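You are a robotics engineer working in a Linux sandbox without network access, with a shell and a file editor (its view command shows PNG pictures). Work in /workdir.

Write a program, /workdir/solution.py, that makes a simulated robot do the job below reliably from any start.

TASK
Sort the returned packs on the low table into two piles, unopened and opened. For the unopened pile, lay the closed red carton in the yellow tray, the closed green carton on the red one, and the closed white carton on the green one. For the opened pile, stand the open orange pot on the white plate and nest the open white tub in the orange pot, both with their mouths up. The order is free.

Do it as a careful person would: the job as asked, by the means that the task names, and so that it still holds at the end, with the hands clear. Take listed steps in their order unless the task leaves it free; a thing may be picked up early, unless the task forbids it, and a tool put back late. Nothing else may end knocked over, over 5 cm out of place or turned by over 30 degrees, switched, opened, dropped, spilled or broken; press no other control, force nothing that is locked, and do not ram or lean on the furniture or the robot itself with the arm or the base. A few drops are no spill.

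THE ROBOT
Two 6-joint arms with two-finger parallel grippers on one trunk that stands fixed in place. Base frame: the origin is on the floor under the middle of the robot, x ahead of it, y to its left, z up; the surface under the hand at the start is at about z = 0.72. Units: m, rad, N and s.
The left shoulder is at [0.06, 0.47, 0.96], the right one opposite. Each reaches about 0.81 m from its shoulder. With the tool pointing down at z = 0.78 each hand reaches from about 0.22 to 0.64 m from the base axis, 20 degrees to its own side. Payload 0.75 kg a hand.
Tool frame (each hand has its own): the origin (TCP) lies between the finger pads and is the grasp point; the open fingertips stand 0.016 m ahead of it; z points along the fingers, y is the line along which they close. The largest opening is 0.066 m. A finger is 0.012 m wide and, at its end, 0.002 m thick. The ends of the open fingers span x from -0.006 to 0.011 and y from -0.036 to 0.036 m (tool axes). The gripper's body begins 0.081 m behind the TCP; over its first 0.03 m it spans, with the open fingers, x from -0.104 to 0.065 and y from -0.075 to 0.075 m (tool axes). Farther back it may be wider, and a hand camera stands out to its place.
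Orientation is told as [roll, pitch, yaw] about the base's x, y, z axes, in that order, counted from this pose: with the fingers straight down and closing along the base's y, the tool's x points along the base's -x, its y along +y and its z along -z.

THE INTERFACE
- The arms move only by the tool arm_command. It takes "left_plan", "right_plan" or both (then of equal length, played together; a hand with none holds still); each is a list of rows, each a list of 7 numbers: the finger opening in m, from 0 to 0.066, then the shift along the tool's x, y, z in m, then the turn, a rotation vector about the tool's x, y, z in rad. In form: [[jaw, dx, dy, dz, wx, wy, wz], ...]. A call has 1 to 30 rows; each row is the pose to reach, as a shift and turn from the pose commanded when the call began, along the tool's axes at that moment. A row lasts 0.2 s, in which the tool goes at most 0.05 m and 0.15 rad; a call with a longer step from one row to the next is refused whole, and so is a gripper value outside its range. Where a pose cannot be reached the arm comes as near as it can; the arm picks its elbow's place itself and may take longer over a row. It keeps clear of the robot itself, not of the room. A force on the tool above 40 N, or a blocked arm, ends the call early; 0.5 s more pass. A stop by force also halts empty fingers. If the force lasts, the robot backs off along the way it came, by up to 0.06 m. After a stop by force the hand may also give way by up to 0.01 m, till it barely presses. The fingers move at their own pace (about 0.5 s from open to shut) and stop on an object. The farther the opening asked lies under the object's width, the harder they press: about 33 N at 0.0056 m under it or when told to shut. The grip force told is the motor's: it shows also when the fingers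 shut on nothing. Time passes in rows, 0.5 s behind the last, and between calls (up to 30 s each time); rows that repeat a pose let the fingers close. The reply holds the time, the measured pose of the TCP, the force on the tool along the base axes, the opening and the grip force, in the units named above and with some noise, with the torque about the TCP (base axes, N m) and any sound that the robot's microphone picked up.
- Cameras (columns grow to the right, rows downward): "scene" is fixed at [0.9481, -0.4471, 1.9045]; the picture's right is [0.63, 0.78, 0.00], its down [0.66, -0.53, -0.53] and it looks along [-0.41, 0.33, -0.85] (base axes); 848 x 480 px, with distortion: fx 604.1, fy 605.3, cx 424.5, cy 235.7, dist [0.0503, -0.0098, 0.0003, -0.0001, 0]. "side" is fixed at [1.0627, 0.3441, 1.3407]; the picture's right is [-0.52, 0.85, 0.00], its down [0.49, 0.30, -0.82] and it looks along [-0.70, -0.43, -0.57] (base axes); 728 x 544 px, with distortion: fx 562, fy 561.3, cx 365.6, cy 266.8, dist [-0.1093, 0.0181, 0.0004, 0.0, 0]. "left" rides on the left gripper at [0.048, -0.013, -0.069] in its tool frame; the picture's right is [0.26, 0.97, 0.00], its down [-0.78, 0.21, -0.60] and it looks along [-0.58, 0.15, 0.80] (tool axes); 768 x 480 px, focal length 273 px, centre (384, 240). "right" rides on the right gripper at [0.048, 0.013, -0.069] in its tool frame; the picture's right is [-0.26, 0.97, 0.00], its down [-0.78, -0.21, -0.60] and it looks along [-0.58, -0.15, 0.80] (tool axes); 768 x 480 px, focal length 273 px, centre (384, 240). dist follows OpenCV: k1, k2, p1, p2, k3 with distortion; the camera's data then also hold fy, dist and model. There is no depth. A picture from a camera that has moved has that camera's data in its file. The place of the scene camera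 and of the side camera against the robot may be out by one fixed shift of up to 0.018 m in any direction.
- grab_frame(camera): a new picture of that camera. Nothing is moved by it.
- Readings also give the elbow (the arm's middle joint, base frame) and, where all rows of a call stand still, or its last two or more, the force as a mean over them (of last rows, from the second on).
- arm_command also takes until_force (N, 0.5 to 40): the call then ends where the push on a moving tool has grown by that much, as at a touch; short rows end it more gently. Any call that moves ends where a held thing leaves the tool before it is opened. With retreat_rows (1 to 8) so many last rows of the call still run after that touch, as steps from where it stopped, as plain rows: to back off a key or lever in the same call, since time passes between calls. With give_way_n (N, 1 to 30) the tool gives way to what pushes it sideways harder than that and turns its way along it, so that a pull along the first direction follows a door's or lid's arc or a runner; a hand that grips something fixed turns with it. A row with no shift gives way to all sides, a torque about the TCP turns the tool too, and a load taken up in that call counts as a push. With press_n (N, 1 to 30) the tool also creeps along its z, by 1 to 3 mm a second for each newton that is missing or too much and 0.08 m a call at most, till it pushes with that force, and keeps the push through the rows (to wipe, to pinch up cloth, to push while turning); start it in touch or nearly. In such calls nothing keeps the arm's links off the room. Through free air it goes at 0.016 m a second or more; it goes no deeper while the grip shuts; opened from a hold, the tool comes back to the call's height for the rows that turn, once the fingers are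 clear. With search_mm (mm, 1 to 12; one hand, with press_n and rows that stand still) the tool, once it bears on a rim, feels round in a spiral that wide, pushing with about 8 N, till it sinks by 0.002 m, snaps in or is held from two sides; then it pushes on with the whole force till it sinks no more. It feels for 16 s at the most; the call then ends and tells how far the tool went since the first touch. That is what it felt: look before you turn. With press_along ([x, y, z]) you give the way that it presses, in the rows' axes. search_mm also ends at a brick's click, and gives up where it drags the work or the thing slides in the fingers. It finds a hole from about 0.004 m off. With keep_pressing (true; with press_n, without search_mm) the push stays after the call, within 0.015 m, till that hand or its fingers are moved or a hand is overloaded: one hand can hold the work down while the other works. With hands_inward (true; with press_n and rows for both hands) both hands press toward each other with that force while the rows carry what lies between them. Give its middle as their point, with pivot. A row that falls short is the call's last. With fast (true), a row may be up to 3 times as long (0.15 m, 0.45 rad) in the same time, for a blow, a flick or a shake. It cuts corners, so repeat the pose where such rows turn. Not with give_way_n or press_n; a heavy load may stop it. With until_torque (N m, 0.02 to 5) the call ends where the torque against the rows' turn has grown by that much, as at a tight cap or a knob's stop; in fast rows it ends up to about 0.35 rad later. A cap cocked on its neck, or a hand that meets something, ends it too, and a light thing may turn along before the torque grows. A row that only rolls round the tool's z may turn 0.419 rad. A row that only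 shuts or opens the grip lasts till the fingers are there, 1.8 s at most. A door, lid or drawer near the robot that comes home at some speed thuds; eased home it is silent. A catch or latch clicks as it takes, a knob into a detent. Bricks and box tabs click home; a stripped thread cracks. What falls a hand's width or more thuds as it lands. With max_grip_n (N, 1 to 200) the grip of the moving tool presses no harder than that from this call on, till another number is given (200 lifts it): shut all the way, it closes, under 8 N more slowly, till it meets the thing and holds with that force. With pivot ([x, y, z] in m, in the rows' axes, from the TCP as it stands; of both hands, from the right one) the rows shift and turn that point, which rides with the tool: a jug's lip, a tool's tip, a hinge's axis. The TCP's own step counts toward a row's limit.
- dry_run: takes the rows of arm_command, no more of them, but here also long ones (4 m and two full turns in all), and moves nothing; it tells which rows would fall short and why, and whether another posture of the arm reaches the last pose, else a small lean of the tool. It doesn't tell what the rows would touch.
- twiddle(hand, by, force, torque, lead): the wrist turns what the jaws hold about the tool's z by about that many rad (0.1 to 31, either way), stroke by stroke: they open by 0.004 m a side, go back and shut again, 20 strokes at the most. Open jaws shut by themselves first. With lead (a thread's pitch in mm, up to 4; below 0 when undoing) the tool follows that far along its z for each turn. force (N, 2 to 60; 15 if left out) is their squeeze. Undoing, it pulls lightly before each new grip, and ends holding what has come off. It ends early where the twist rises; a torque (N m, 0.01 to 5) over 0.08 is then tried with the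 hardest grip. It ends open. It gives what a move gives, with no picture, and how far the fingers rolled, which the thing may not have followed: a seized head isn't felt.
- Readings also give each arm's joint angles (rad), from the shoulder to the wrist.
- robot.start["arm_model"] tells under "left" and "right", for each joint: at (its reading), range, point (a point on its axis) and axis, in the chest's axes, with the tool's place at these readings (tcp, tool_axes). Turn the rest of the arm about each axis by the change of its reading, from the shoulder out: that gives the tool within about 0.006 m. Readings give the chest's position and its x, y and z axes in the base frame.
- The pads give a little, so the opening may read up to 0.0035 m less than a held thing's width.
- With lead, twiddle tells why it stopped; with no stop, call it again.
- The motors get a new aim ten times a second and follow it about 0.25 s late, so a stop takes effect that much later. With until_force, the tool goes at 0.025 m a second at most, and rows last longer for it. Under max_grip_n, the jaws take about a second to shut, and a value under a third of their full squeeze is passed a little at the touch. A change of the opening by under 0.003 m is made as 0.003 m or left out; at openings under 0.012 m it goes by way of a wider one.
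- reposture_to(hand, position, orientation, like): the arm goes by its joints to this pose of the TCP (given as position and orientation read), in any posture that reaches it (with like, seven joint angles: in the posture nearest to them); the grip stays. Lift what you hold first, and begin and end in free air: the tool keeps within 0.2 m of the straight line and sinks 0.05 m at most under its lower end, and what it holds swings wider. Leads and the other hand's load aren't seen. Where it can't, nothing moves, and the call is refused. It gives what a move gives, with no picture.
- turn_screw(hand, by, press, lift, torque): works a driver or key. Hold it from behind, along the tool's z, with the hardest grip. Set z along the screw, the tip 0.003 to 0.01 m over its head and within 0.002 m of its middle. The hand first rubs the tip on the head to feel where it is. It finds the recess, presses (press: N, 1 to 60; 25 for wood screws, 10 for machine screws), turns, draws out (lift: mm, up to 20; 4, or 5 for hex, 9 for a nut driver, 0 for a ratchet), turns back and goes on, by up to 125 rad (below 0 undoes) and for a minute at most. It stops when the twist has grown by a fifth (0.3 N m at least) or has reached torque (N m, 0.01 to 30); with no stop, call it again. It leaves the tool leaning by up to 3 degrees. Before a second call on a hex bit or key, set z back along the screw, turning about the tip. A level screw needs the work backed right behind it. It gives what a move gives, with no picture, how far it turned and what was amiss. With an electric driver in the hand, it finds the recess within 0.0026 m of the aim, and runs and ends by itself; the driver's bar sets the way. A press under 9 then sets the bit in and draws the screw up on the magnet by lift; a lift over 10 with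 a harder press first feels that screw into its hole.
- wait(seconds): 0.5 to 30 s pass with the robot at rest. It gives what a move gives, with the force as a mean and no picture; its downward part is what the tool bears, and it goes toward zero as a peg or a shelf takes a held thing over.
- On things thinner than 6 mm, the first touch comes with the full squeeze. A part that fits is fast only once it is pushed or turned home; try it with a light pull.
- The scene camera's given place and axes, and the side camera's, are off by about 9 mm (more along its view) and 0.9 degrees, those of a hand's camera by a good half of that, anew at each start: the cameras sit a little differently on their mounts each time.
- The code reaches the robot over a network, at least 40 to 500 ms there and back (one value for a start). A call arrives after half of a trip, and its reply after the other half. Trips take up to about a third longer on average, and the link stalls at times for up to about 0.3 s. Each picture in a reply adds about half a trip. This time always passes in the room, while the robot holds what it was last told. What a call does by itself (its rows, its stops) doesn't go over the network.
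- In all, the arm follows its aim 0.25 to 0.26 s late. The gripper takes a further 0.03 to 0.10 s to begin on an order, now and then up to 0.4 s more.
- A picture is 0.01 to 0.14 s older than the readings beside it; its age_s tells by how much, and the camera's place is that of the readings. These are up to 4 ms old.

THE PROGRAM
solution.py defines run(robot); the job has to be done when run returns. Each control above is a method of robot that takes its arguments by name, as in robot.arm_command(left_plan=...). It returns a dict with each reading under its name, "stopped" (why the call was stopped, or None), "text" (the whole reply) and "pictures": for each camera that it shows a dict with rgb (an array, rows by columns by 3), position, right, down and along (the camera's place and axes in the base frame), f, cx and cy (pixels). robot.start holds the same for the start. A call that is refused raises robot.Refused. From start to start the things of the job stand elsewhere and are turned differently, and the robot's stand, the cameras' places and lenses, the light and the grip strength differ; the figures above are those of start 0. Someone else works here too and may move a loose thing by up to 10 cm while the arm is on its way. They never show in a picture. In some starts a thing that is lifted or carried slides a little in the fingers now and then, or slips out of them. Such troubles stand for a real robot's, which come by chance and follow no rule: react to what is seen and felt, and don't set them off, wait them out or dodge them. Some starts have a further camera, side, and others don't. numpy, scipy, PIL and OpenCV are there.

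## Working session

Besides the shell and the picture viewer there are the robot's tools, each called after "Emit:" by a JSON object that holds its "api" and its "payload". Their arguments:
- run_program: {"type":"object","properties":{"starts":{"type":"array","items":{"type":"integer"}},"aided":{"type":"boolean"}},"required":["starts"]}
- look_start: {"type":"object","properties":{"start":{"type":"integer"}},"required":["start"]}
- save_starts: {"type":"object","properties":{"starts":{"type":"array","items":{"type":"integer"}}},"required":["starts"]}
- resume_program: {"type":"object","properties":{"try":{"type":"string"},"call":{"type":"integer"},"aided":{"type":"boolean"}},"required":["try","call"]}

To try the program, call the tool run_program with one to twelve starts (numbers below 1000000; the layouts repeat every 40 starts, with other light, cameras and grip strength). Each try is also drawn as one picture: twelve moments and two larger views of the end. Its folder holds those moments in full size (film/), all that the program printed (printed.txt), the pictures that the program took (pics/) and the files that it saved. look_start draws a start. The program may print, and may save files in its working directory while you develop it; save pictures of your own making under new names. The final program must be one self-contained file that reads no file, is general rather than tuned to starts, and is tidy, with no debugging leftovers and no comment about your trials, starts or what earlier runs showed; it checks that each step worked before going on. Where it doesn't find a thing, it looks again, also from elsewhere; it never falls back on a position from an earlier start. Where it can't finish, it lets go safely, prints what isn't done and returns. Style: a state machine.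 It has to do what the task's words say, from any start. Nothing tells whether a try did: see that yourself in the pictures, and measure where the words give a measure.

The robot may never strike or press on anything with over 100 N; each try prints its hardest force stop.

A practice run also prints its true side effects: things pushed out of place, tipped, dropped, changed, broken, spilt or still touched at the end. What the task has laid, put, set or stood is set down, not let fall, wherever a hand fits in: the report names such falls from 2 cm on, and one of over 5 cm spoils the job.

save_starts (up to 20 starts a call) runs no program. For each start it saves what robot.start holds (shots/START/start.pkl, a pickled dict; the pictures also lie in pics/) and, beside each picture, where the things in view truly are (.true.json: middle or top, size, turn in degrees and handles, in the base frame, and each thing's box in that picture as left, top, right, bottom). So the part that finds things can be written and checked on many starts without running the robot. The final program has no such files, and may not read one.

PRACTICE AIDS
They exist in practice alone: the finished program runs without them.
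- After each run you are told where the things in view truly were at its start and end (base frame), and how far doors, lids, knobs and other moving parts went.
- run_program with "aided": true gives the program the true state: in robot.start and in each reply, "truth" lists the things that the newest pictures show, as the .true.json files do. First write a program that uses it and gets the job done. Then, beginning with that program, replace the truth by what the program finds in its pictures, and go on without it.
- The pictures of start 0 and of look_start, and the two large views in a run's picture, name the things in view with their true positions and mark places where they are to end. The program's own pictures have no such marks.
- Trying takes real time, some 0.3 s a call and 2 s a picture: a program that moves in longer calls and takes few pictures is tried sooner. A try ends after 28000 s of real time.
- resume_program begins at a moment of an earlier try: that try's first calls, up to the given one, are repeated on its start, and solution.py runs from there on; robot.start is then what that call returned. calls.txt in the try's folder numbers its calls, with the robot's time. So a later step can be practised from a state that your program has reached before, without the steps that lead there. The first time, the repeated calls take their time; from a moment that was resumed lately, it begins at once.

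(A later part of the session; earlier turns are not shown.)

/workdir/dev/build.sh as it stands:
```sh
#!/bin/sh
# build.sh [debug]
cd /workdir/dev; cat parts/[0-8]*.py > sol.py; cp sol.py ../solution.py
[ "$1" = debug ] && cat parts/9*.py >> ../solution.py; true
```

Emit:
{"api": "run_program", "payload": {"starts": [1000,1001,1002,1003,1004,1005,1006,1007,1008,1009,1010,1011], "aided": false}}

```text
start 1000: the program ran to its end; ended at 554 s after 385 calls; force stops 0; side effects: none; picture: runs/015_start1000/film.png
truly, at the start (base frame, m): staples box middle [0.325, 0.162, 0.735], turned -148.0 degrees; tees tray top [0.674, 0.131, 0.723], turned -173.0 degrees; panel pins box middle [0.443, -0.054, 0.74], turned 154.0 degrees; bandage box middle [0.499, 0.114, 0.75], turned -112.0 degrees; screw pot middle [0.316, -0.105, 0.75], turned 170.0 degrees; side plate top [0.666, -0.156, 0.726], turned 14.0 degrees; screw tub middle [0.46, -0.195, 0.755], turned -34.0 degrees; screw pot top [0.316, -0.105, 0.724], turned 170.0 degrees; screw gun middle [0.349, 0.3, 0.877], turned 95.0 degrees; screw gun direction switch middle [0.357, 0.28, 0.894], slid to 0.0 (shut 0.0, open 0.012); screw gun trigger middle [0.349, 0.3, 0.883], slid to -0.0 (shut 0.0, open 0.006); battery pack middle [0.35, 0.29, 0.749], turned 95.0 degrees; screw gun chuck middle [0.337, 0.437, 0.93], turned to 0.0 degrees (shut 0.0, open 360.0); side plate middle [0.666, -0.156, 0.73], turned 14.0 degrees; tees tray middle [0.674, 0.131, 0.742], turned -173.0 degrees
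truly, at the end (base frame, m): staples box middle [0.676, 0.167, 0.739], turned -30.0 degrees; tees tray top [0.673, 0.132, 0.723], turned -172.0 degrees; panel pins box middle [0.674, 0.17, 0.774], turned 149.0 degrees; bandage box middle [0.672, 0.17, 0.824], turned -30.0 degrees; screw pot middle [0.666, -0.147, 0.756], turned -109.0 degrees; side plate top [0.666, -0.156, 0.726], turned 14.0 degrees; screw tub middle [0.667, -0.148, 0.765], turned -117.0 degrees; screw pot top [0.666, -0.147, 0.73], turned -109.0 degrees; screw gun chuck middle [0.337, 0.437, 0.93], turned to 0.0 degrees (shut 0.0, open 360.0); screw gun direction switch middle [0.357, 0.28, 0.894], slid to 0.0 (shut 0.0, open 0.012); screw gun trigger middle [0.349, 0.3, 0.883], slid to -0.0 (shut 0.0, open 0.006); screw gun middle [0.349, 0.3, 0.877], turned 95.0 degrees; battery pack middle [0.35, 0.29, 0.749], turned 95.0 degrees
truly, parts that move: screw gun direction switch slides from 0 (shut) to 12 (open) mm: 0 at the start, 0 to 0 on the way, 0 at the end; screw gun trigger slides from 0 (shut) to 6 (open) mm: -0 at the start, -0 to -0 on the way, -0 at the end; screw gun chuck turns from 0 (shut) to 360 (open) degrees: 0 at the start, 0 to 0 on the way, 0 at the end
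Both piles stand.

start 1001: the program ran to its end; ended at 435 s after 316 calls; force stops 0; side effects: none; picture: runs/015_start1001/film.png
truly, at the start (base frame, m): staples box middle [0.304, 0.165, 0.735], turned 122.0 degrees; tees tray top [0.633, 0.111, 0.723], turned -64.0 degrees; panel pins box middle [0.309, 0.016, 0.74], turned 79.0 degrees; bandage box middle [0.44, 0.158, 0.75], turned -14.0 degrees; screw pot middle [0.351, -0.107, 0.75], turned -98.0 degrees; side plate top [0.578, -0.128, 0.726], turned 80.0 degrees; screw tub middle [0.321, -0.247, 0.755], turned -41.0 degrees; screw pot top [0.351, -0.107, 0.724], turned -98.0 degrees; screw gun middle [0.299, 0.35, 0.877], turned 95.0 degrees; screw gun direction switch middle [0.307, 0.331, 0.894], slid to 0.0 (shut 0.0, open 0.012); screw gun trigger middle [0.299, 0.35, 0.883], slid to -0.0 (shut 0.0, open 0.006); side plate middle [0.578, -0.128, 0.73], turned 80.0 degrees; battery pack middle [0.3, 0.34, 0.749], turned 95.0 degrees; screw gun chuck middle [0.287, 0.487, 0.93], turned to 0.0 degrees (shut 0.0, open 360.0)
truly, at the end (base frame, m): staples box middle [0.601, 0.1, 0.739], turned -59.0 degrees; tees tray top [0.633, 0.111, 0.723], turned -64.0 degrees; panel pins box middle [0.6, 0.104, 0.774], turned 136.0 degrees; bandage box middle [0.599, 0.106, 0.824], turned -61.0 degrees; screw pot middle [0.569, -0.126, 0.756], turned -166.0 degrees; side plate top [0.578, -0.128, 0.726], turned 80.0 degrees; screw tub middle [0.57, -0.125, 0.765], turned -162.0 degrees; screw pot top [0.569, -0.126, 0.73], turned -166.0 degrees; screw gun chuck middle [0.287, 0.487, 0.93], turned to 0.0 degrees (shut 0.0, open 360.0); screw gun direction switch middle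 [0.307, 0.331, 0.894], slid to 0.0 (shut 0.0, open 0.012); screw gun middle [0.299, 0.35, 0.877], turned 95.0 degrees; screw gun trigger middle [0.299, 0.35, 0.883], slid to -0.0 (shut 0.0, open 0.006); battery pack middle [0.3, 0.34, 0.749], turned 95.0 degrees
truly, parts that move: screw gun direction switch slides from 0 (shut) to 12 (open) mm: 0 at the start, 0 to 0 on the way, 0 at the end; screw gun trigger slides from 0 (shut) to 6 (open) mm: -0 at the start, -0 to -0 on the way, -0 at the end; screw gun chuck turns from 0 (shut) to 360 (open) degrees: 0 at the start, 0 to 0 on the way, 0 at the end
Both piles stand.

start 1002: the program ran to its end; ended at 511 s after 322 calls; force stops 1, the hardest at 40 N; side effects: none; picture: runs/015_start1002/film.png
truly, at the start (base frame, m): staples box middle [0.498, -0.189, 0.735], turned -13.0 degrees; tees tray top [0.35, -0.195, 0.723], turned -4.0 degrees; panel pins box middle [0.615, 0.058, 0.74], turned -46.0 degrees; bandage box middle [0.5, 0.006, 0.75], turned -72.0 degrees; screw pot middle [0.498, 0.121, 0.75], turned -177.0 degrees; side plate top [0.279, 0.18, 0.726], turned -168.0 degrees; screw tub middle [0.53, 0.24, 0.755], turned -11.0 degrees; screw pot top [0.498, 0.121, 0.724], turned -177.0 degrees; tees tray middle [0.35, -0.195, 0.742], turned -4.0 degrees; side plate middle [0.279, 0.18, 0.73], turned -168.0 degrees; screw gun direction switch middle [0.593, -0.331, 0.894], slid to 0.0 (shut 0.0, open 0.012); screw gun middle [0.601, -0.35, 0.877], turned -85.0 degrees; screw gun trigger middle [0.601, -0.35, 0.883], slid to -0.0 (shut 0.0, open 0.006); battery pack middle [0.6, -0.34, 0.749], turned -85.0 degrees; screw gun chuck middle [0.613, -0.487, 0.93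], turned to 0.0 degrees (shut 0.0, open 360.0)
truly, at the end (base frame, m): staples box middle [0.351, -0.195, 0.739], turned 176.0 degrees; tees tray top [0.35, -0.195, 0.723], turned -4.0 degrees; panel pins box middle [0.351, -0.197, 0.774], turned -51.0 degrees; bandage box middle [0.35, -0.198, 0.824], turned -65.0 degrees; screw pot middle [0.285, 0.177, 0.756], turned -97.0 degrees; screw tub middle [0.284, 0.177, 0.765], turned -40.0 degrees; screw gun chuck middle [0.613, -0.487, 0.93], turned to 0.0 degrees (shut 0.0, open 360.0); screw gun direction switch middle [0.593, -0.331, 0.894], slid to 0.0 (shut 0.0, open 0.012); screw gun middle [0.601, -0.35, 0.877], turned -85.0 degrees; screw gun trigger middle [0.601, -0.35, 0.883], slid to -0.0 (shut 0.0, open 0.006); tees tray middle [0.35, -0.195, 0.742], turned -4.0 degrees; side plate middle [0.279, 0.18, 0.73], turned -168.0 degrees
truly, parts that move: screw gun direction switch slides from 0 (shut) to 12 (open) mm: 0 at the start, 0 to 0 on the way, 0 at the end; screw gun trigger slides from 0 (shut) to 6 (open) mm: -0 at the start, -0 to -0 on the way, -0 at the end; screw gun chuck turns from 0 (shut) to 360 (open) degrees: 0 at the start, 0 to 0 on the way, 0 at the end
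SURVEY: the right arm stopped: out of reach
Both piles stand.

start 1003: the program ran to its end; ended at 478 s after 360 calls; force stops 0; side effects: none; picture: runs/015_start1003/film.png
truly, at the start (base frame, m): staples box middle [0.299, 0.164, 0.735], turned -108.0 degrees; tees tray top [0.674, 0.111, 0.723], turned -163.0 degrees; panel pins box middle [0.337, 0.025, 0.74], turned 83.0 degrees; bandage box middle [0.508, 0.203, 0.75], turned 106.0 degrees; screw pot middle [0.418, -0.107, 0.75], turned 24.0 degrees; side plate top [0.676, -0.198, 0.726], turned -113.0 degrees; screw tub middle [0.353, -0.247, 0.755], turned -45.0 degrees; screw pot top [0.418, -0.107, 0.724], turned 24.0 degrees; screw gun middle [0.349, 0.35, 0.877], turned 95.0 degrees; screw gun direction switch middle [0.357, 0.33, 0.894], slid to 0.0 (shut 0.0, open 0.012); screw gun trigger middle [0.349, 0.35, 0.883], slid to -0.0 (shut 0.0, open 0.006); battery pack middle [0.35, 0.34, 0.749], turned 95.0 degrees; screw gun chuck middle [0.337, 0.487, 0.93], turned to 0.0 degrees (shut 0.0, open 360.0); tees tray middle [0.674, 0.111, 0.742], turned -163.0 degrees
truly, at the end (base frame, m): staples box middle [0.668, 0.137, 0.739], turned 142.0 degrees; tees tray top [0.674, 0.111, 0.723], turned -163.0 degrees; panel pins box middle [0.665, 0.138, 0.774], turned 143.0 degrees; bandage box middle [0.663, 0.137, 0.824], turned 158.0 degrees; screw pot middle [0.671, -0.208, 0.756], turned -56.0 degrees; side plate top [0.676, -0.198, 0.726], turned -113.0 degrees; screw tub middle [0.67, -0.207, 0.765], turned -143.0 degrees; screw gun chuck middle [0.337, 0.487, 0.93], turned to 0.0 degrees (shut 0.0, open 360.0); screw gun direction switch middle [0.357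, 0.33, 0.894], slid to 0.0 (shut 0.0, open 0.012); screw gun middle [0.349, 0.35, 0.877], turned 95.0 degrees; screw gun trigger middle [0.349, 0.35, 0.883], slid to -0.0 (shut 0.0, open 0.006); battery pack middle [0.35, 0.34, 0.749], turned 95.0 degrees
truly, parts that move: screw gun direction switch slides from 0 (shut) to 12 (open) mm: 0 at the start, 0 to 0 on the way, 0 at the end; screw gun trigger slides from 0 (shut) to 6 (open) mm: -0 at the start, -0 to -0 on the way, -0 at the end; screw gun chuck turns from 0 (shut) to 360 (open) degrees: 0 at the start, 0 to 0 on the way, 0 at the end
Both piles stand.

start 1004: the program ran to its end; ended at 418 s after 310 calls; force stops 0; side effects: none; picture: runs/015_start1004/film.png
truly, at the start (base frame, m): staples box middle [0.327, 0.17, 0.735], turned 45.0 degrees; tees tray top [0.671, 0.104, 0.723], turned 12.0 degrees; panel pins box middle [0.364, 0.001, 0.74], turned -35.0 degrees; bandage box middle [0.418, 0.165, 0.75], turned -85.0 degrees; screw pot middle [0.445, -0.154, 0.75], turned -1.0 degrees; side plate top [0.66, -0.164, 0.726], turned 101.0 degrees; screw tub middle [0.319, -0.105, 0.755], turned -173.0 degrees; screw pot top [0.445, -0.154, 0.724], turned -1.0 degrees; screw gun middle [0.349, 0.35, 0.877], turned 95.0 degrees; screw gun direction switch middle [0.357, 0.331, 0.894], slid to 0.0 (shut 0.0, open 0.012); screw gun trigger middle [0.349, 0.35, 0.883], slid to -0.0 (shut 0.0, open 0.006); battery pack middle [0.35, 0.34, 0.749], turned 95.0 degrees; screw gun chuck middle [0.337, 0.487, 0.93], turned to 0.0 degrees (shut 0.0, open 360.0); side plate middle [0.66, -0.164, 0.73], turned 101.0 degrees
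truly, at the end (base frame, m): staples box middle [0.661, 0.131, 0.739], turned -13.0 degrees; tees tray top [0.671, 0.104, 0.723], turned 12.0 degrees; panel pins box middle [0.663, 0.133, 0.774], turned -44.0 degrees; bandage box middle [0.663, 0.131, 0.824], turned 152.0 degrees; screw pot middle [0.655, -0.167, 0.756], turned -67.0 degrees; side plate top [0.66, -0.164, 0.726], turned 101.0 degrees; screw tub middle [0.654, -0.166, 0.765], turned 90.0 degrees; screw pot top [0.655, -0.167, 0.73], turned -67.0 degrees; screw gun chuck middle [0.337, 0.487, 0.93], turned to 0.0 degrees (shut 0.0, open 360.0); screw gun direction switch middle [0.357, 0.331, 0.894], slid to 0.0 (shut 0.0, open 0.012); screw gun middle [0.349, 0.35, 0.877], turned 95.0 degrees; screw gun trigger middle [0.349, 0.35, 0.883], slid to -0.0 (shut 0.0, open 0.006); battery pack middle [0.35, 0.34, 0.749], turned 95.0 degrees
truly, parts that move: screw gun direction switch slides from 0 (shut) to 12 (open) mm: 0 at the start, 0 to 0 on the way, 0 at the end; screw gun trigger slides from 0 (shut) to 6 (open) mm: -0 at the start, -0 to -0 on the way, -0 at the end; screw gun chuck turns from 0 (shut) to 360 (open) degrees: 0 at the start, 0 to 0 on the way, 0 at the end
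Both piles stand.

start 1005: the program ran to its end; ended at 569 s after 313 calls; force stops 0; side effects: staples box on the floor; staples box was dropped, not set down; picture: runs/015_start1005/film.png
truly, at the start (base frame, m): staples box middle [0.339, 0.143, 0.735], turned -48.0 degrees; tees tray top [0.603, 0.02, 0.723], turned 4.0 degrees; panel pins box middle [0.311, -0.01, 0.74], turned -37.0 degrees; bandage box middle [0.456, 0.005, 0.75], turned -57.0 degrees; screw pot middle [0.312, -0.132, 0.75], turned 86.0 degrees; side plate top [0.644, -0.255, 0.726], turned -10.0 degrees; screw tub middle [0.437, -0.21, 0.755], turned 59.0 degrees; screw pot top [0.312, -0.132, 0.724], turned 86.0 degrees; screw gun middle [0.349, 0.3, 0.877], turned 95.0 degrees; screw gun direction switch middle [0.357, 0.281, 0.894], slid to 0.0 (shut 0.0, open 0.012); screw gun trigger middle [0.349, 0.3, 0.883], slid to -0.0 (shut 0.0, open 0.006); battery pack middle [0.35, 0.29, 0.749], turned 95.0 degrees; screw gun chuck middle [0.337, 0.437, 0.93], turned to 0.0 degrees (shut 0.0, open 360.0); tees tray middle [0.603, 0.02, 0.742], turned 4.0 degrees; side plate middle [0.644, -0.255, 0.73], turned -10.0 degrees
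truly, at the end (base frame, m): tees tray top [0.603, 0.02, 0.723], turned 4.0 degrees; panel pins box middle [0.311, -0.01, 0.74], turned -37.0 degrees; bandage box middle [0.456, 0.005, 0.75], turned -57.0 degrees; screw pot middle [0.647, -0.258, 0.756], turned 118.0 degrees; side plate top [0.644, -0.255, 0.726], turned -10.0 degrees; screw tub middle [0.648, -0.258, 0.765], turned -24.0 degrees; screw pot top [0.647, -0.258, 0.73], turned 118.0 degrees; screw gun chuck middle [0.337, 0.437, 0.93], turned to 0.0 degrees (shut 0.0, open 360.0); screw gun direction switch middle [0.357, 0.281, 0.894], slid to 0.0 (shut 0.0, open 0.012); screw gun trigger middle [0.349, 0.3, 0.883], slid to -0.0 (shut 0.0, open 0.006); screw gun middle [0.349, 0.3, 0.877], turned 95.0 degrees; battery pack middle [0.35, 0.29, 0.749], turned 95.0 degrees
truly, parts that move: screw gun direction switch slides from 0 (shut) to 12 (open) mm: 0 at the start, 0 to 0 on the way, 0 at the end; screw gun trigger slides from 0 (shut) to 6 (open) mm: -0 at the start, -0 to -0 on the way, -0 at the end; screw gun chuck turns from 0 (shut) to 360 (open) degrees: 0 at the start, 0 to 0 on the way, 0 at the end
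CARRY: the left arm stopped: stopped in row 8 (left hand): the held thing left the tool; the commanded pose is now the measured one
Not done: red carton on the yellow tray; green carton on the red carton; white carton on the green carton

start 1006: the program ran to its end; ended at 375 s after 311 calls; force stops 0; side effects: none; picture: runs/015_start1006/film.png
truly, at the start (base frame, m): staples box middle [0.346, 0.102, 0.735], turned -27.0 degrees; tees tray top [0.563, 0.064, 0.723], turned 175.0 degrees; panel pins box middle [0.341, -0.003, 0.74], turned 147.0 degrees; bandage box middle [0.435, 0.035, 0.75], turned -88.0 degrees; screw pot middle [0.362, -0.134, 0.75], turned 85.0 degrees; side plate top [0.561, -0.216, 0.726], turned -3.0 degrees; screw tub middle [0.298, -0.272, 0.755], turned 153.0 degrees; screw pot top [0.362, -0.134, 0.724], turned 85.0 degrees; screw gun middle [0.299, 0.3, 0.877], turned 95.0 degrees; screw gun direction switch middle [0.307, 0.281, 0.894], slid to 0.0 (shut 0.0, open 0.012); screw gun trigger middle [0.299, 0.3, 0.883], slid to -0.0 (shut 0.0, open 0.006); screw gun chuck middle [0.287, 0.437, 0.93], turned to 0.0 degrees (shut 0.0, open 360.0); battery pack middle [0.3, 0.29, 0.749], turned 95.0 degrees; tees tray middle [0.563, 0.064, 0.742], turned 175.0 degrees; side plate middle [0.561, -0.216, 0.73], turned -3.0 degrees
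truly, at the end (base frame, m): staples box middle [0.572, 0.087, 0.739], turned 164.0 degrees; tees tray top [0.563, 0.064, 0.723], turned 175.0 degrees; panel pins box middle [0.573, 0.087, 0.774], turned 149.0 degrees; bandage box middle [0.574, 0.087, 0.824], turned -30.0 degrees; screw pot middle [0.563, -0.218, 0.756], turned 33.0 degrees; screw tub middle [0.563, -0.218, 0.765], turned 81.0 degrees; screw gun chuck middle [0.287, 0.437, 0.93], turned to 0.0 degrees (shut 0.0, open 360.0); screw gun direction switch middle [0.307, 0.281, 0.894], slid to 0.0 (shut 0.0, open 0.012); screw gun middle [0.299, 0.3, 0.877], turned 95.0 degrees; screw gun trigger middle [0.299, 0.3, 0.883], slid to -0.0 (shut 0.0, open 0.006); battery pack middle [0.3, 0.29, 0.749], turned 95.0 degrees
truly, parts that move: screw gun direction switch slides from 0 (shut) to 12 (open) mm: 0 at the start, 0 to 0 on the way, 0 at the end; screw gun trigger slides from 0 (shut) to 6 (open) mm: -0 at the start, -0 to -0 on the way, -0 at the end; screw gun chuck turns from 0 (shut) to 360 (open) degrees: 0 at the start, 0 to 0 on the way, 0 at the end
Both piles stand.

start 1007: the program ran to its end; ended at 520 s after 414 calls; force stops 0; side effects: none; picture: runs/015_start1007/film.png
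truly, at the start (base frame, m): staples box middle [0.376, 0.165, 0.735], turned -104.0 degrees; tees tray top [0.68, 0.122, 0.723], turned -121.0 degrees; panel pins box middle [0.431, 0.046, 0.74], turned -102.0 degrees; bandage box middle [0.496, 0.236, 0.75], turned -62.0 degrees; screw pot middle [0.328, -0.018, 0.75], turned 4.0 degrees; side plate top [0.618, -0.129, 0.726], turned 80.0 degrees; screw tub middle [0.411, -0.198, 0.755], turned 57.0 degrees; screw pot top [0.328, -0.018, 0.724], turned 4.0 degrees; screw gun middle [0.349, 0.4, 0.877], turned 95.0 degrees; screw gun direction switch middle [0.357, 0.381, 0.894], slid to 0.0 (shut 0.0, open 0.012); screw gun trigger middle [0.349, 0.4, 0.883], slid to -0.0 (shut 0.0, open 0.006); battery pack middle [0.35, 0.39, 0.749], turned 95.0 degrees; screw gun chuck middle [0.337, 0.537, 0.93], turned to 0.0 degrees (shut 0.0, open 360.0); side plate middle [0.618, -0.129, 0.73], turned 80.0 degrees; tees tray middle [0.68, 0.122, 0.742], turned -121.0 degrees
truly, at the end (base frame, m): staples box middle [0.656, 0.139, 0.739], turned 148.0 degrees; tees tray top [0.684, 0.12, 0.723], turned -121.0 degrees; panel pins box middle [0.653, 0.141, 0.774], turned -33.0 degrees; bandage box middle [0.653, 0.142, 0.824], turned -17.0 degrees; screw pot middle [0.626, -0.134, 0.756], turned -69.0 degrees; side plate top [0.618, -0.129, 0.726], turned 80.0 degrees; screw tub middle [0.626, -0.133, 0.765], turned -15.0 degrees; screw pot top [0.626, -0.134, 0.73], turned -69.0 degrees; screw gun direction switch middle [0.357, 0.381, 0.894], slid to 0.0 (shut 0.0, open 0.012); screw gun middle [0.349, 0.4, 0.877], turned 95.0 degrees; screw gun trigger middle [0.349, 0.4, 0.883], slid to -0.0 (shut 0.0, open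 0.006); screw gun chuck middle [0.337, 0.537, 0.93], turned to 0.0 degrees (shut 0.0, open 360.0); battery pack middle [0.35, 0.39, 0.749], turned 95.0 degrees
truly, parts that move: screw gun direction switch slides from 0 (shut) to 12 (open) mm: 0 at the start, 0 to 0 on the way, 0 at the end; screw gun trigger slides from 0 (shut) to 6 (open) mm: -0 at the start, -0 to -0 on the way, -0 at the end; screw gun chuck turns from 0 (shut) to 360 (open) degrees: 0 at the start, 0 to 0 on the way, 0 at the end
APPROACH: the red carton isn't where it was
CARRY: the left arm stopped: stopped in row 8 (left hand): the held thing left the tool; the commanded pose is now the measured one
Both piles stand.

start 1008: the program ran to its end; ended at 487 s after 338 calls; force stops 0; side effects: none; picture: runs/015_start1008/film.png
truly, at the start (base frame, m): staples box middle [0.324, 0.128, 0.735], turned 96.0 degrees; tees tray top [0.668, 0.19, 0.723], turned -119.0 degrees; panel pins box middle [0.329, 0.009, 0.74], turned -7.0 degrees; bandage box middle [0.434, 0.091, 0.75], turned -84.0 degrees; screw pot middle [0.357, -0.094, 0.75], turned -92.0 degrees; side plate top [0.628, -0.134, 0.726], turned 60.0 degrees; screw tub middle [0.345, -0.234, 0.755], turned -152.0 degrees; screw pot top [0.357, -0.094, 0.724], turned -92.0 degrees; screw gun middle [0.349, 0.35, 0.877], turned 95.0 degrees; screw gun direction switch middle [0.357, 0.33, 0.894], slid to 0.0 (shut 0.0, open 0.012); screw gun trigger middle [0.349, 0.35, 0.883], slid to -0.0 (shut 0.0, open 0.006); battery pack middle [0.35, 0.34, 0.749], turned 95.0 degrees; screw gun chuck middle [0.337, 0.487, 0.93], turned to 0.0 degrees (shut 0.0, open 360.0); tees tray middle [0.668, 0.19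, 0.742], turned -119.0 degrees; side plate middle [0.628, -0.134, 0.73], turned 60.0 degrees
truly, at the end (base frame, m): staples box middle [0.643, 0.205, 0.739], turned -30.0 degrees; tees tray top [0.668, 0.19, 0.723], turned -119.0 degrees; panel pins box middle [0.643, 0.205, 0.774], turned -31.0 degrees; bandage box middle [0.643, 0.204, 0.824], turned -30.0 degrees; screw pot middle [0.625, -0.121, 0.756], turned -27.0 degrees; screw tub middle [0.626, -0.121, 0.765], turned 62.0 degrees; screw gun chuck middle [0.337, 0.487, 0.93], turned to 0.0 degrees (shut 0.0, open 360.0); screw gun direction switch middle [0.357, 0.33, 0.894], slid to 0.0 (shut 0.0, open 0.012); screw gun middle [0.349, 0.35, 0.877], turned 95.0 degrees; screw gun trigger middle [0.349, 0.35, 0.883], slid to -0.0 (shut 0.0, open 0.006); battery pack middle [0.35, 0.34, 0.749], turned 95.0 degrees
truly, parts that move: screw gun direction switch slides from 0 (shut) to 12 (open) mm: 0 at the start, 0 to 0 on the way, 0 at the end; screw gun trigger slides from 0 (shut) to 6 (open) mm: -0 at the start, -0 to -0 on the way, -0 at the end; screw gun chuck turns from 0 (shut) to 360 (open) degrees: 0 at the start, 0 to 0 on the way, 0 at the end
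SET_DOWN: the white tub met something 0.056 m over its place
Both piles stand.

start 1009: the program ran to its end; ended at 404 s after 296 calls; force stops 0; side effects: none; picture: runs/015_start1009/film.png
truly, at the start (base frame, m): staples box middle [0.347, 0.237, 0.735], turned 166.0 degrees; tees tray top [0.612, 0.102, 0.723], turned 91.0 degrees; panel pins box middle [0.409, 0.077, 0.74], turned -142.0 degrees; bandage box middle [0.408, 0.158, 0.75], turned -169.0 degrees; screw pot middle [0.317, -0.057, 0.75], turned 114.0 degrees; side plate top [0.611, -0.14, 0.726], turned -153.0 degrees; screw tub middle [0.307, -0.21, 0.755], turned 92.0 degrees; screw pot top [0.317, -0.057, 0.724], turned 114.0 degrees; screw gun middle [0.349, 0.4, 0.877], turned 95.0 degrees; screw gun direction switch middle [0.357, 0.38, 0.894], slid to 0.0 (shut 0.0, open 0.012); screw gun trigger middle [0.349, 0.4, 0.883], slid to -0.0 (shut 0.0, open 0.006); battery pack middle [0.35, 0.39, 0.749], turned 95.0 degrees; side plate middle [0.611, -0.14, 0.73], turned -153.0 degrees; tees tray middle [0.612, 0.102, 0.742], turned 91.0 degrees; screw gun chuck middle [0.337, 0.537, 0.93], turned to 0.0 degrees (shut 0.0, open 360.0)
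truly, at the end (base frame, m): staples box middle [0.605, 0.098, 0.739], turned 144.0 degrees; tees tray top [0.612, 0.102, 0.723], turned 91.0 degrees; panel pins box middle [0.603, 0.1, 0.774], turned 143.0 degrees; bandage box middle [0.603, 0.101, 0.824], turned 146.0 degrees; screw pot middle [0.604, -0.137, 0.756], turned 44.0 degrees; side plate top [0.611, -0.14, 0.726], turned -153.0 degrees; screw tub middle [0.605, -0.138, 0.765], turned 159.0 degrees; screw pot top [0.604, -0.137, 0.73], turned 44.0 degrees; screw gun direction switch middle [0.357, 0.38, 0.894], slid to 0.0 (shut 0.0, open 0.012); screw gun middle [0.349, 0.4, 0.877], turned 95.0 degrees; screw gun trigger middle [0.349, 0.4, 0.883], slid to -0.0 (shut 0.0, open 0.006); screw gun chuck middle [0.337, 0.537, 0.93], turned to 0.0 degrees (shut 0.0, open 360.0); battery pack middle [0.35, 0.39, 0.749], turned 95.0 degrees
truly, parts that move: screw gun direction switch slides from 0 (shut) to 12 (open) mm: 0 at the start, 0 to 0 on the way, 0 at the end; screw gun trigger slides from 0 (shut) to 6 (open) mm: -0 at the start, -0 to -0 on the way, -0 at the end; screw gun chuck turns from 0 (shut) to 360 (open) degrees: 0 at the start, 0 to 0 on the way, 0 at the end
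SURVEY: the right arm stopped: out of reach
Both piles stand.

start 1010: the program ran to its end; ended at 505 s after 366 calls; force stops 0; side effects: none; picture: runs/015_start1010/film.png
truly, at the start (base frame, m): staples box middle [0.321, -0.05, 0.735], turned -117.0 degrees; tees tray top [0.673, -0.114, 0.723], turned -82.0 degrees; panel pins box middle [0.427, -0.106, 0.74], turned -9.0 degrees; bandage box middle [0.545, 0.041, 0.75], turned -176.0 degrees; screw pot middle [0.396, -0.229, 0.75], turned 89.0 degrees; side plate top [0.577, -0.343, 0.726], turned 176.0 degrees; screw tub middle [0.338, -0.349, 0.755], turned -177.0 degrees; screw pot top [0.396, -0.229, 0.724], turned 89.0 degrees; screw gun middle [0.349, 0.2, 0.877], turned 95.0 degrees; screw gun direction switch middle [0.357, 0.18, 0.894], slid to 0.0 (shut 0.0, open 0.012); screw gun trigger middle [0.349, 0.2, 0.883], slid to -0.0 (shut 0.0, open 0.006); battery pack middle [0.35, 0.19, 0.749], turned 95.0 degrees; screw gun chuck middle [0.337, 0.337, 0.93], turned to 0.0 degrees (shut 0.0, open 360.0); side plate middle [0.577, -0.343, 0.73], turned 176.0 degrees; tees tray middle [0.673, -0.114, 0.742], turned -82.0 degrees
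truly, at the end (base frame, m): staples box middle [0.641, -0.106, 0.739], turned -156.0 degrees; tees tray top [0.673, -0.114, 0.723], turned -82.0 degrees; panel pins box middle [0.642, -0.105, 0.774], turned 23.0 degrees; bandage box middle [0.643, -0.104, 0.824], turned -172.0 degrees; screw pot middle [0.575, -0.337, 0.756], turned 97.0 degrees; screw tub middle [0.576, -0.337, 0.765], turned -159.0 degrees; screw pot top [0.575, -0.337, 0.73], turned 97.0 degrees; screw gun chuck middle [0.337, 0.337, 0.93], turned to 0.0 degrees (shut 0.0, open 360.0); screw gun trigger middle [0.349, 0.2, 0.883], slid to -0.0 (shut 0.0, open 0.006); screw gun direction switch middle [0.357, 0.18, 0.894], slid to 0.0 (shut 0.0, open 0.012); screw gun middle [0.349, 0.2, 0.877], turned 95.0 degrees; battery pack middle [0.35, 0.19, 0.749], turned 95.0 degrees
truly, parts that move: screw gun direction switch slides from 0 (shut) to 12 (open) mm: 0 at the start, 0 to 0 on the way, 0 at the end; screw gun trigger slides from 0 (shut) to 6 (open) mm: -0 at the start, -0 to -0 on the way, -0 at the end; screw gun chuck turns from 0 (shut) to 360 (open) degrees: 0 at the start, 0 to 0 on the way, 0 at the end
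APPROACH: the red carton isn't where it was
Both piles stand.

start 1011: the program ran to its end; ended at 451 s after 380 calls; force stops 0; side effects: none; picture: runs/015_start1011/film.png
truly, at the start (base frame, m): staples box middle [0.404, 0.238, 0.735], turned 156.0 degrees; tees tray top [0.647, 0.094, 0.723], turned -83.0 degrees; panel pins box middle [0.345, 0.042, 0.74], turned 79.0 degrees; bandage box middle [0.535, 0.242, 0.75], turned 149.0 degrees; screw pot middle [0.465, -0.068, 0.75], turned -93.0 degrees; side plate top [0.647, -0.126, 0.726], turned 173.0 degrees; screw tub middle [0.319, -0.093, 0.755], turned -81.0 degrees; screw pot top [0.465, -0.068, 0.724], turned -93.0 degrees; screw gun middle [0.349, 0.4, 0.877], turned 95.0 degrees; screw gun direction switch middle [0.357, 0.38, 0.894], slid to 0.0 (shut 0.0, open 0.012); screw gun trigger middle [0.349, 0.4, 0.883], slid to -0.0 (shut 0.0, open 0.006); battery pack middle [0.35, 0.39, 0.749], turned 95.0 degrees; screw gun chuck middle [0.337, 0.537, 0.93], turned to 0.0 degrees (shut 0.0, open 360.0); side plate middle [0.647, -0.126, 0.73], turned 173.0 degrees; tees tray middle [0.647, 0.094, 0.742], turned -83.0 degrees
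truly, at the end (base frame, m): staples box middle [0.628, 0.096, 0.739], turned 7.0 degrees; tees tray top [0.647, 0.094, 0.723], turned -83.0 degrees; panel pins box middle [0.63, 0.096, 0.774], turned 155.0 degrees; bandage box middle [0.629, 0.096, 0.824], turned -10.0 degrees; screw pot middle [0.648, -0.133, 0.756], turned -158.0 degrees; side plate top [0.647, -0.126, 0.726], turned 173.0 degrees; screw tub middle [0.647, -0.132, 0.765], turned -167.0 degrees; screw pot top [0.648, -0.133, 0.73], turned -158.0 degrees; screw gun direction switch middle [0.357, 0.38, 0.894], slid to 0.0 (shut 0.0, open 0.012); screw gun middle [0.349, 0.4, 0.877], turned 95.0 degrees; screw gun trigger middle [0.349, 0.4, 0.883], slid to -0.0 (shut 0.0, open 0.006); battery pack middle [0.35, 0.39, 0.749], turned 95.0 degrees
truly, parts that move: screw gun direction switch slides from 0 (shut) to 12 (open) mm: 0 at the start, 0 to 0 on the way, 0 at the end; screw gun trigger slides from 0 (shut) to 6 (open) mm: -0 at the start, -0 to -0 on the way, -0 at the end; screw gun chuck turns from 0 (shut) to 360 (open) degrees: 0 at the start, 0 to 0 on the way, 0 at the end
APPROACH: the red carton isn't where it was
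Both piles stand.
```

```bash
cd /workdir/dev; ls ../runs/015_start1005 ../runs/015_start1005/film; wc -l ../runs/015_start1005/calls.txt; sed -n '1,12p' ../runs/015_start1002/calls.txt | cut -c1-260; grep -n "left the tool" ../runs/015_start1005/calls.txt | cut -c1-300
```

```text
../runs/015_start1005:
calls.txt
film
film.png
pics
printed.txt
solution.py

../runs/015_start1005/film:
00_0s.png
01_56s.png
02_94s.png
03_138s.png
04_187s.png
05_278s.png
06_326s.png
07_408s.png
08_447s.png
09_496s.png
10_525s.png
11_569s.png
313 ../runs/015_start1005/calls.txt
1 0.3 s grab_frame
2 0.9 s grab_frame
3 1.6 s grab_frame
4 4.0 s arm_command
5 5.7 s arm_command
6 6.1 s grab_frame
7 8.3 s arm_command
8 8.7 s grab_frame
9 10.9 s arm_command
10 14.2 s arm_command
11 17.9 s arm_command
12 19.2 s arm_command
```

View /workdir/runs/015_start1005/film.png

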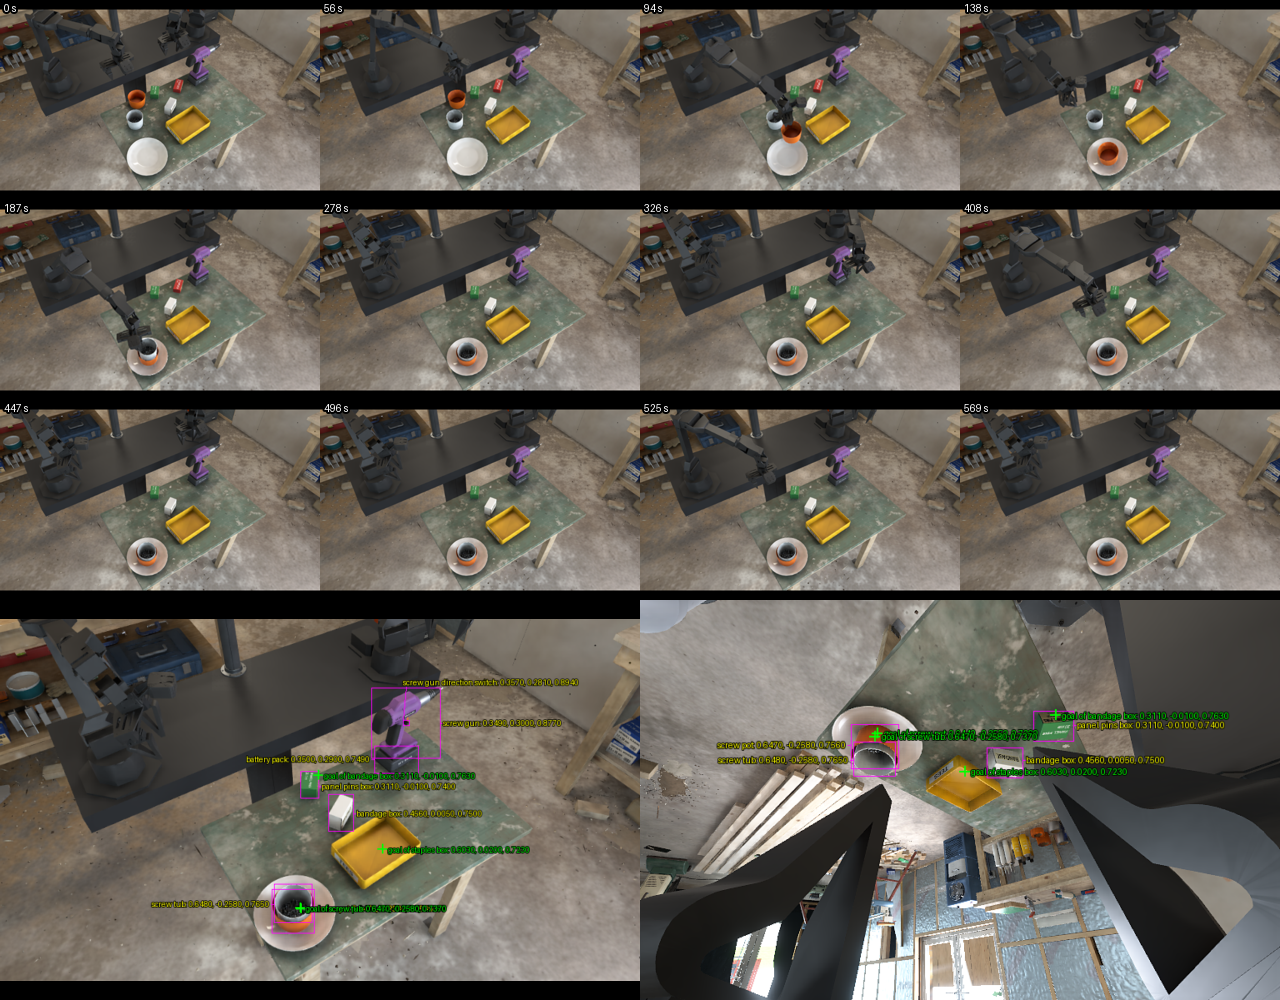

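```bash
cd /workdir/runs/015_start1005 && awk '$2>225 && $2<290' calls.txt | tr '\n' ';' ; ls pics | grep png | sed -n '60,125p' | tr '\n' ' '; cat /workdir/dev/mp.py
```

```text
143 234.4 s arm_command;144 238.2 s arm_command;145 239.3 s arm_command;146 242.4 s arm_command;147 242.7 s grab_frame;148 244.6 s arm_command;149 244.8 s grab_frame;150 246.9 s arm_command;151 248.0 s arm_command;152 248.2 s grab_frame;153 249.6 s arm_command;154 250.9 s arm_command;155 252.1 s arm_command;156 253.2 s arm_command;157 254.3 s arm_command;158 255.4 s arm_command;159 256.8 s arm_command;160 258.1 s arm_command;161 259.3 s arm_command;162 259.5 s grab_frame;163 261.7 s arm_command;164 263.1 s arm_command;165 263.3 s grab_frame;166 269.4 s arm_command;167 271.1 s arm_command;168 273.9 s arm_command;169 277.4 s arm_command;170 277.7 s grab_frame;171 278.4 s grab_frame;172 279.2 s grab_frame;173 279.8 s grab_frame;198_scene.png 199_side.png 200_left.png 201_right.png 204_scene.png 205_side.png 206_left.png 207_right.png 209_scene.png 210_side.png 211_left.png 212_right.png 216_scene.png 217_side.png 218_left.png 219_right.png 224_scene.png 225_side.png 226_left.png 227_right.png 230_scene.png 231_side.png 232_left.png 233_right.png 235_scene.png 236_side.png 237_left.png 238_right.png 240_scene.png 241_side.png 242_left.png 243_right.png 245_scene.png 246_side.png 247_left.png 248_right.png 251_scene.png 252_side.png 253_left.png 254_right.png 258_scene.png 259_side.png 260_left.png 261_right.png 264_scene.png 265_side.png 266_left.png 267_right.png 270_scene.png 271_side.png 272_left.png 273_right.png 277_scene.png 278_side.png 279_left.png 280_right.png 282_scene.png 283_side.png 284_left.png 285_right.png 289_scene.png 290_side.png 291_left.png 292_right.png 295_scene.png 296_side.png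 import sys,cv2,numpy as np,os
# mp.py out width cols files...
out,w,cols=sys.argv[1],int(sys.argv[2]),int(sys.argv[3]); ims=[]
h=w*5//8
for f in sys.argv[4:]:
    im=cv2.resize(cv2.imread(f),(w,h),interpolation=cv2.INTER_AREA)
    cv2.putText(im,os.path.basename(f)[:-4],(5,h-8),0,0.55,(0,255,255),2); ims.append(im)
while len(ims)%cols: ims.append(ims[0]*0)
cv2.imwrite(out,np.vstack([np.hstack(ims[i:i+cols]) for i in range(0,len(ims),cols)]))
```

```bash
cd /workdir/runs/015_start1005 && ls pics | grep png | sed -n '40,60p' | tr '\n' ' '; cat /workdir/dev/t18.py | head -20
```

```text
115_right.png 118_right.png 119_right.png 121_right.png 123_right.png 125_right.png 126_right.png 127_scene.png 129_right.png 130_right.png 160_right.png 163_scene.png 164_side.png 165_left.png 166_right.png 172_left.png 174_left.png 178_left.png 188_left.png 192_left.png 198_scene.png # collect in-hand pictures of runs with the planned grip
from dbg import *
import re
from PIL import Image
def grabs(run):
    calls=[int(l.split()[0]) for l in open(run+'/calls.txt') if 'grab_frame' in l]
    files=sorted((f for f in glob.glob(run+'/pics/*.png') if '/000_' not in f),key=lambda f:int(os.path.basename(f).split('_')[0]))
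    return dict(zip(calls,[f[:-4] for f in files]))
def pic(run,call,cam=''):
    f=grabs(run)[call]; assert f.endswith(cam),(f,call,cam); j=json.load(open(f+'.json')); j['rgb']=np.array(Image.open(f+'.png')); return j
if __name__=='__main__':
  out=[]
  for run in sorted(glob.glob('../runs/00[89]_*')):
    M=pickle.load(open(run+'/moves.pkl','rb')); mounts={}
    for hand in HANDS:
        calls=[c for c,f in grabs(run).items() if f.endswith(hand)]; calls=[0]+calls
        a,b=pic(run,calls[2],hand),pic(run,calls[3],hand); m=[m for m in M if m[2]==hand and m[0]<calls[3]][-1]
        mounts[hand]=calibrate_mount([(a,JAW_OPEN),(b,m[7])],inverse(m[5])@camera_pose(b))
    for l in open(run+'/log.txt'):
        m=re.search(r'MOVE (\w+)->\w+ (\w+) lean .* at \[(.*?)\]',l)
```

```bash
cd /workdir/runs/015_start1005/pics && python /workdir/dev/mp.py /tmp/a.png 640 2 178_left.png 188_left.png 192_left.png 200_left.png 163_scene.png 198_scene.png
```

```text
(no output)
```

View /tmp/a.png

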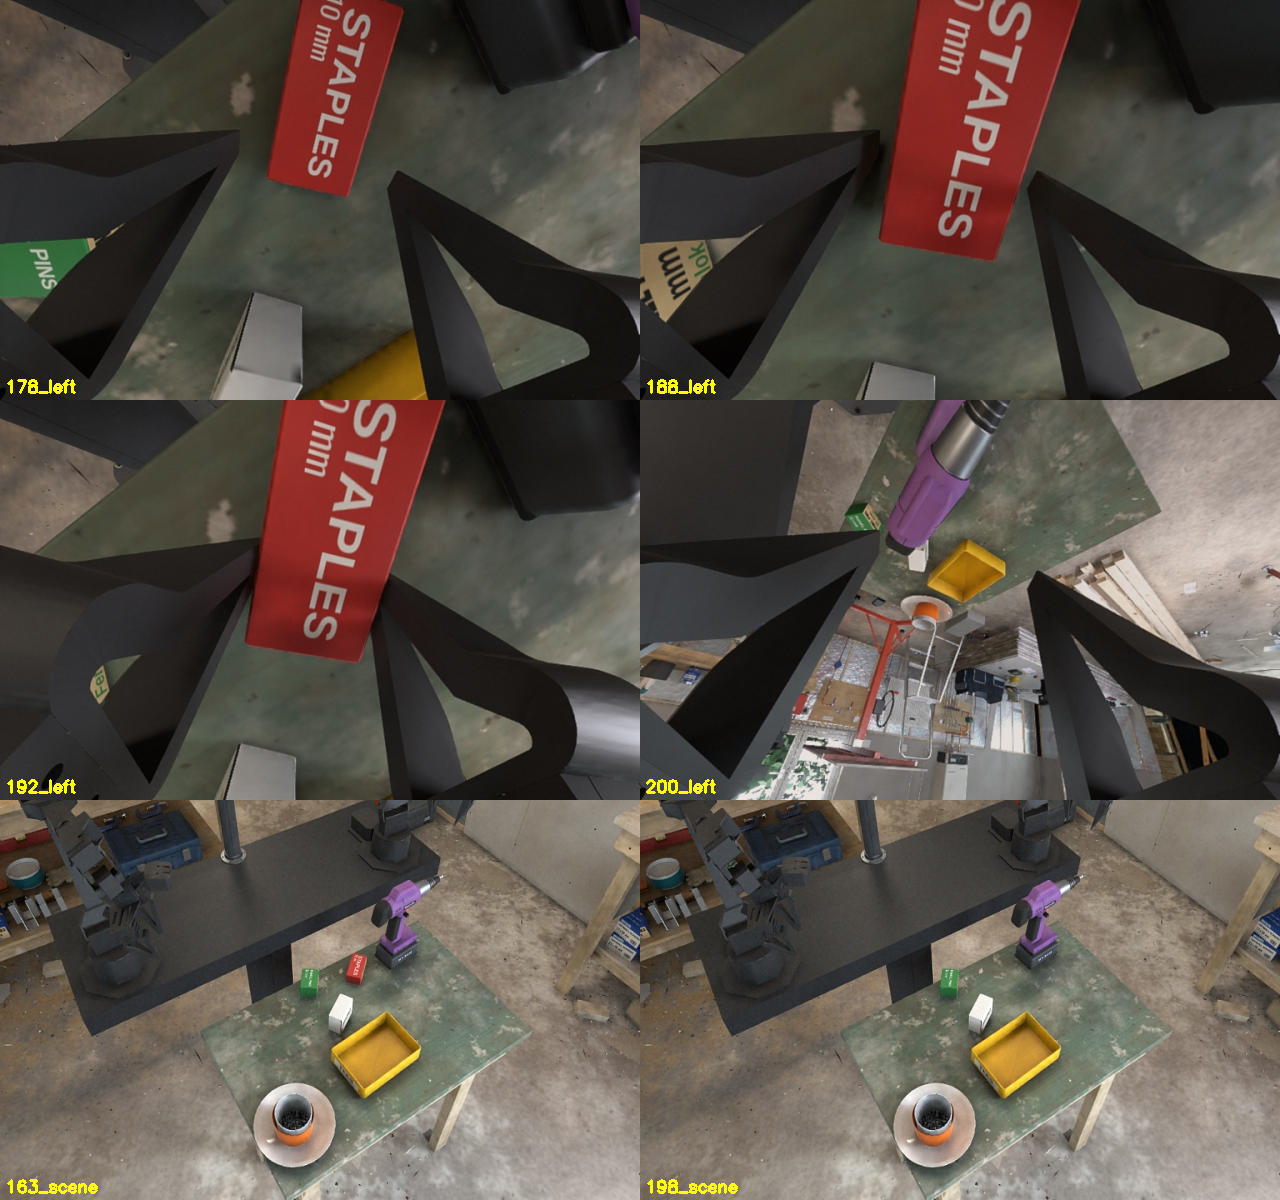

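```bash
cd /workdir/dev && ./build.sh debug
```

```text
(no output)
```

Emit:
{"api": "run_program", "payload": {"starts": [1005], "aided": true}}

```text
start 1005: the program ran to its end; ended at 611 s after 406 calls; force stops 0; side effects: none; picture: runs/016_start1005/film.png
truly, at the start (base frame, m): staples box middle [0.339, 0.143, 0.735], turned -48.0 degrees; tees tray top [0.603, 0.02, 0.723], turned 4.0 degrees; panel pins box middle [0.311, -0.01, 0.74], turned -37.0 degrees; bandage box middle [0.456, 0.005, 0.75], turned -57.0 degrees; screw pot middle [0.312, -0.132, 0.75], turned 86.0 degrees; side plate top [0.644, -0.255, 0.726], turned -10.0 degrees; screw tub middle [0.437, -0.21, 0.755], turned 59.0 degrees; screw pot top [0.312, -0.132, 0.724], turned 86.0 degrees; screw gun middle [0.349, 0.3, 0.877], turned 95.0 degrees; screw gun direction switch middle [0.357, 0.281, 0.894], slid to 0.0 (shut 0.0, open 0.012); screw gun trigger middle [0.349, 0.3, 0.883], slid to -0.0 (shut 0.0, open 0.006); battery pack middle [0.35, 0.29, 0.749], turned 95.0 degrees; screw gun chuck middle [0.337, 0.437, 0.93], turned to 0.0 degrees (shut 0.0, open 360.0); tees tray middle [0.603, 0.02, 0.742], turned 4.0 degrees; side plate middle [0.644, -0.255, 0.73], turned -10.0 degrees
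truly, at the end (base frame, m): staples box middle [0.598, -0.006, 0.739], turned 39.0 degrees; tees tray top [0.603, 0.02, 0.723], turned 4.0 degrees; panel pins box middle [0.598, -0.002, 0.774], turned -141.0 degrees; bandage box middle [0.6, -0.002, 0.824], turned -140.0 degrees; screw pot middle [0.645, -0.252, 0.756], turned 122.0 degrees; side plate top [0.644, -0.255, 0.726], turned -10.0 degrees; screw tub middle [0.646, -0.252, 0.765], turned -18.0 degrees; screw pot top [0.645, -0.252, 0.73], turned 122.0 degrees; screw gun chuck middle [0.337, 0.437, 0.93], turned to 0.0 degrees (shut 0.0, open 360.0); screw gun direction switch middle [0.357, 0.281, 0.894], slid to 0.0 (shut 0.0, open 0.012); screw gun middle [0.349, 0.3, 0.877], turned 95.0 degrees; screw gun trigger middle [0.349, 0.3, 0.883], slid to -0.0 (shut 0.0, open 0.006); battery pack middle [0.35, 0.29, 0.749], turned 95.0 degrees
truly, parts that move: screw gun direction switch slides from 0 (shut) to 12 (open) mm: 0 at the start, 0 to 0 on the way, 0 at the end; screw gun trigger slides from 0 (shut) to 6 (open) mm: -0 at the start, -0 to -0 on the way, -0 at the end; screw gun chuck turns from 0 (shut) to 360 (open) degrees: 0 at the start, 0 to 0 on the way, 0 at the end
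Both piles stand.
```

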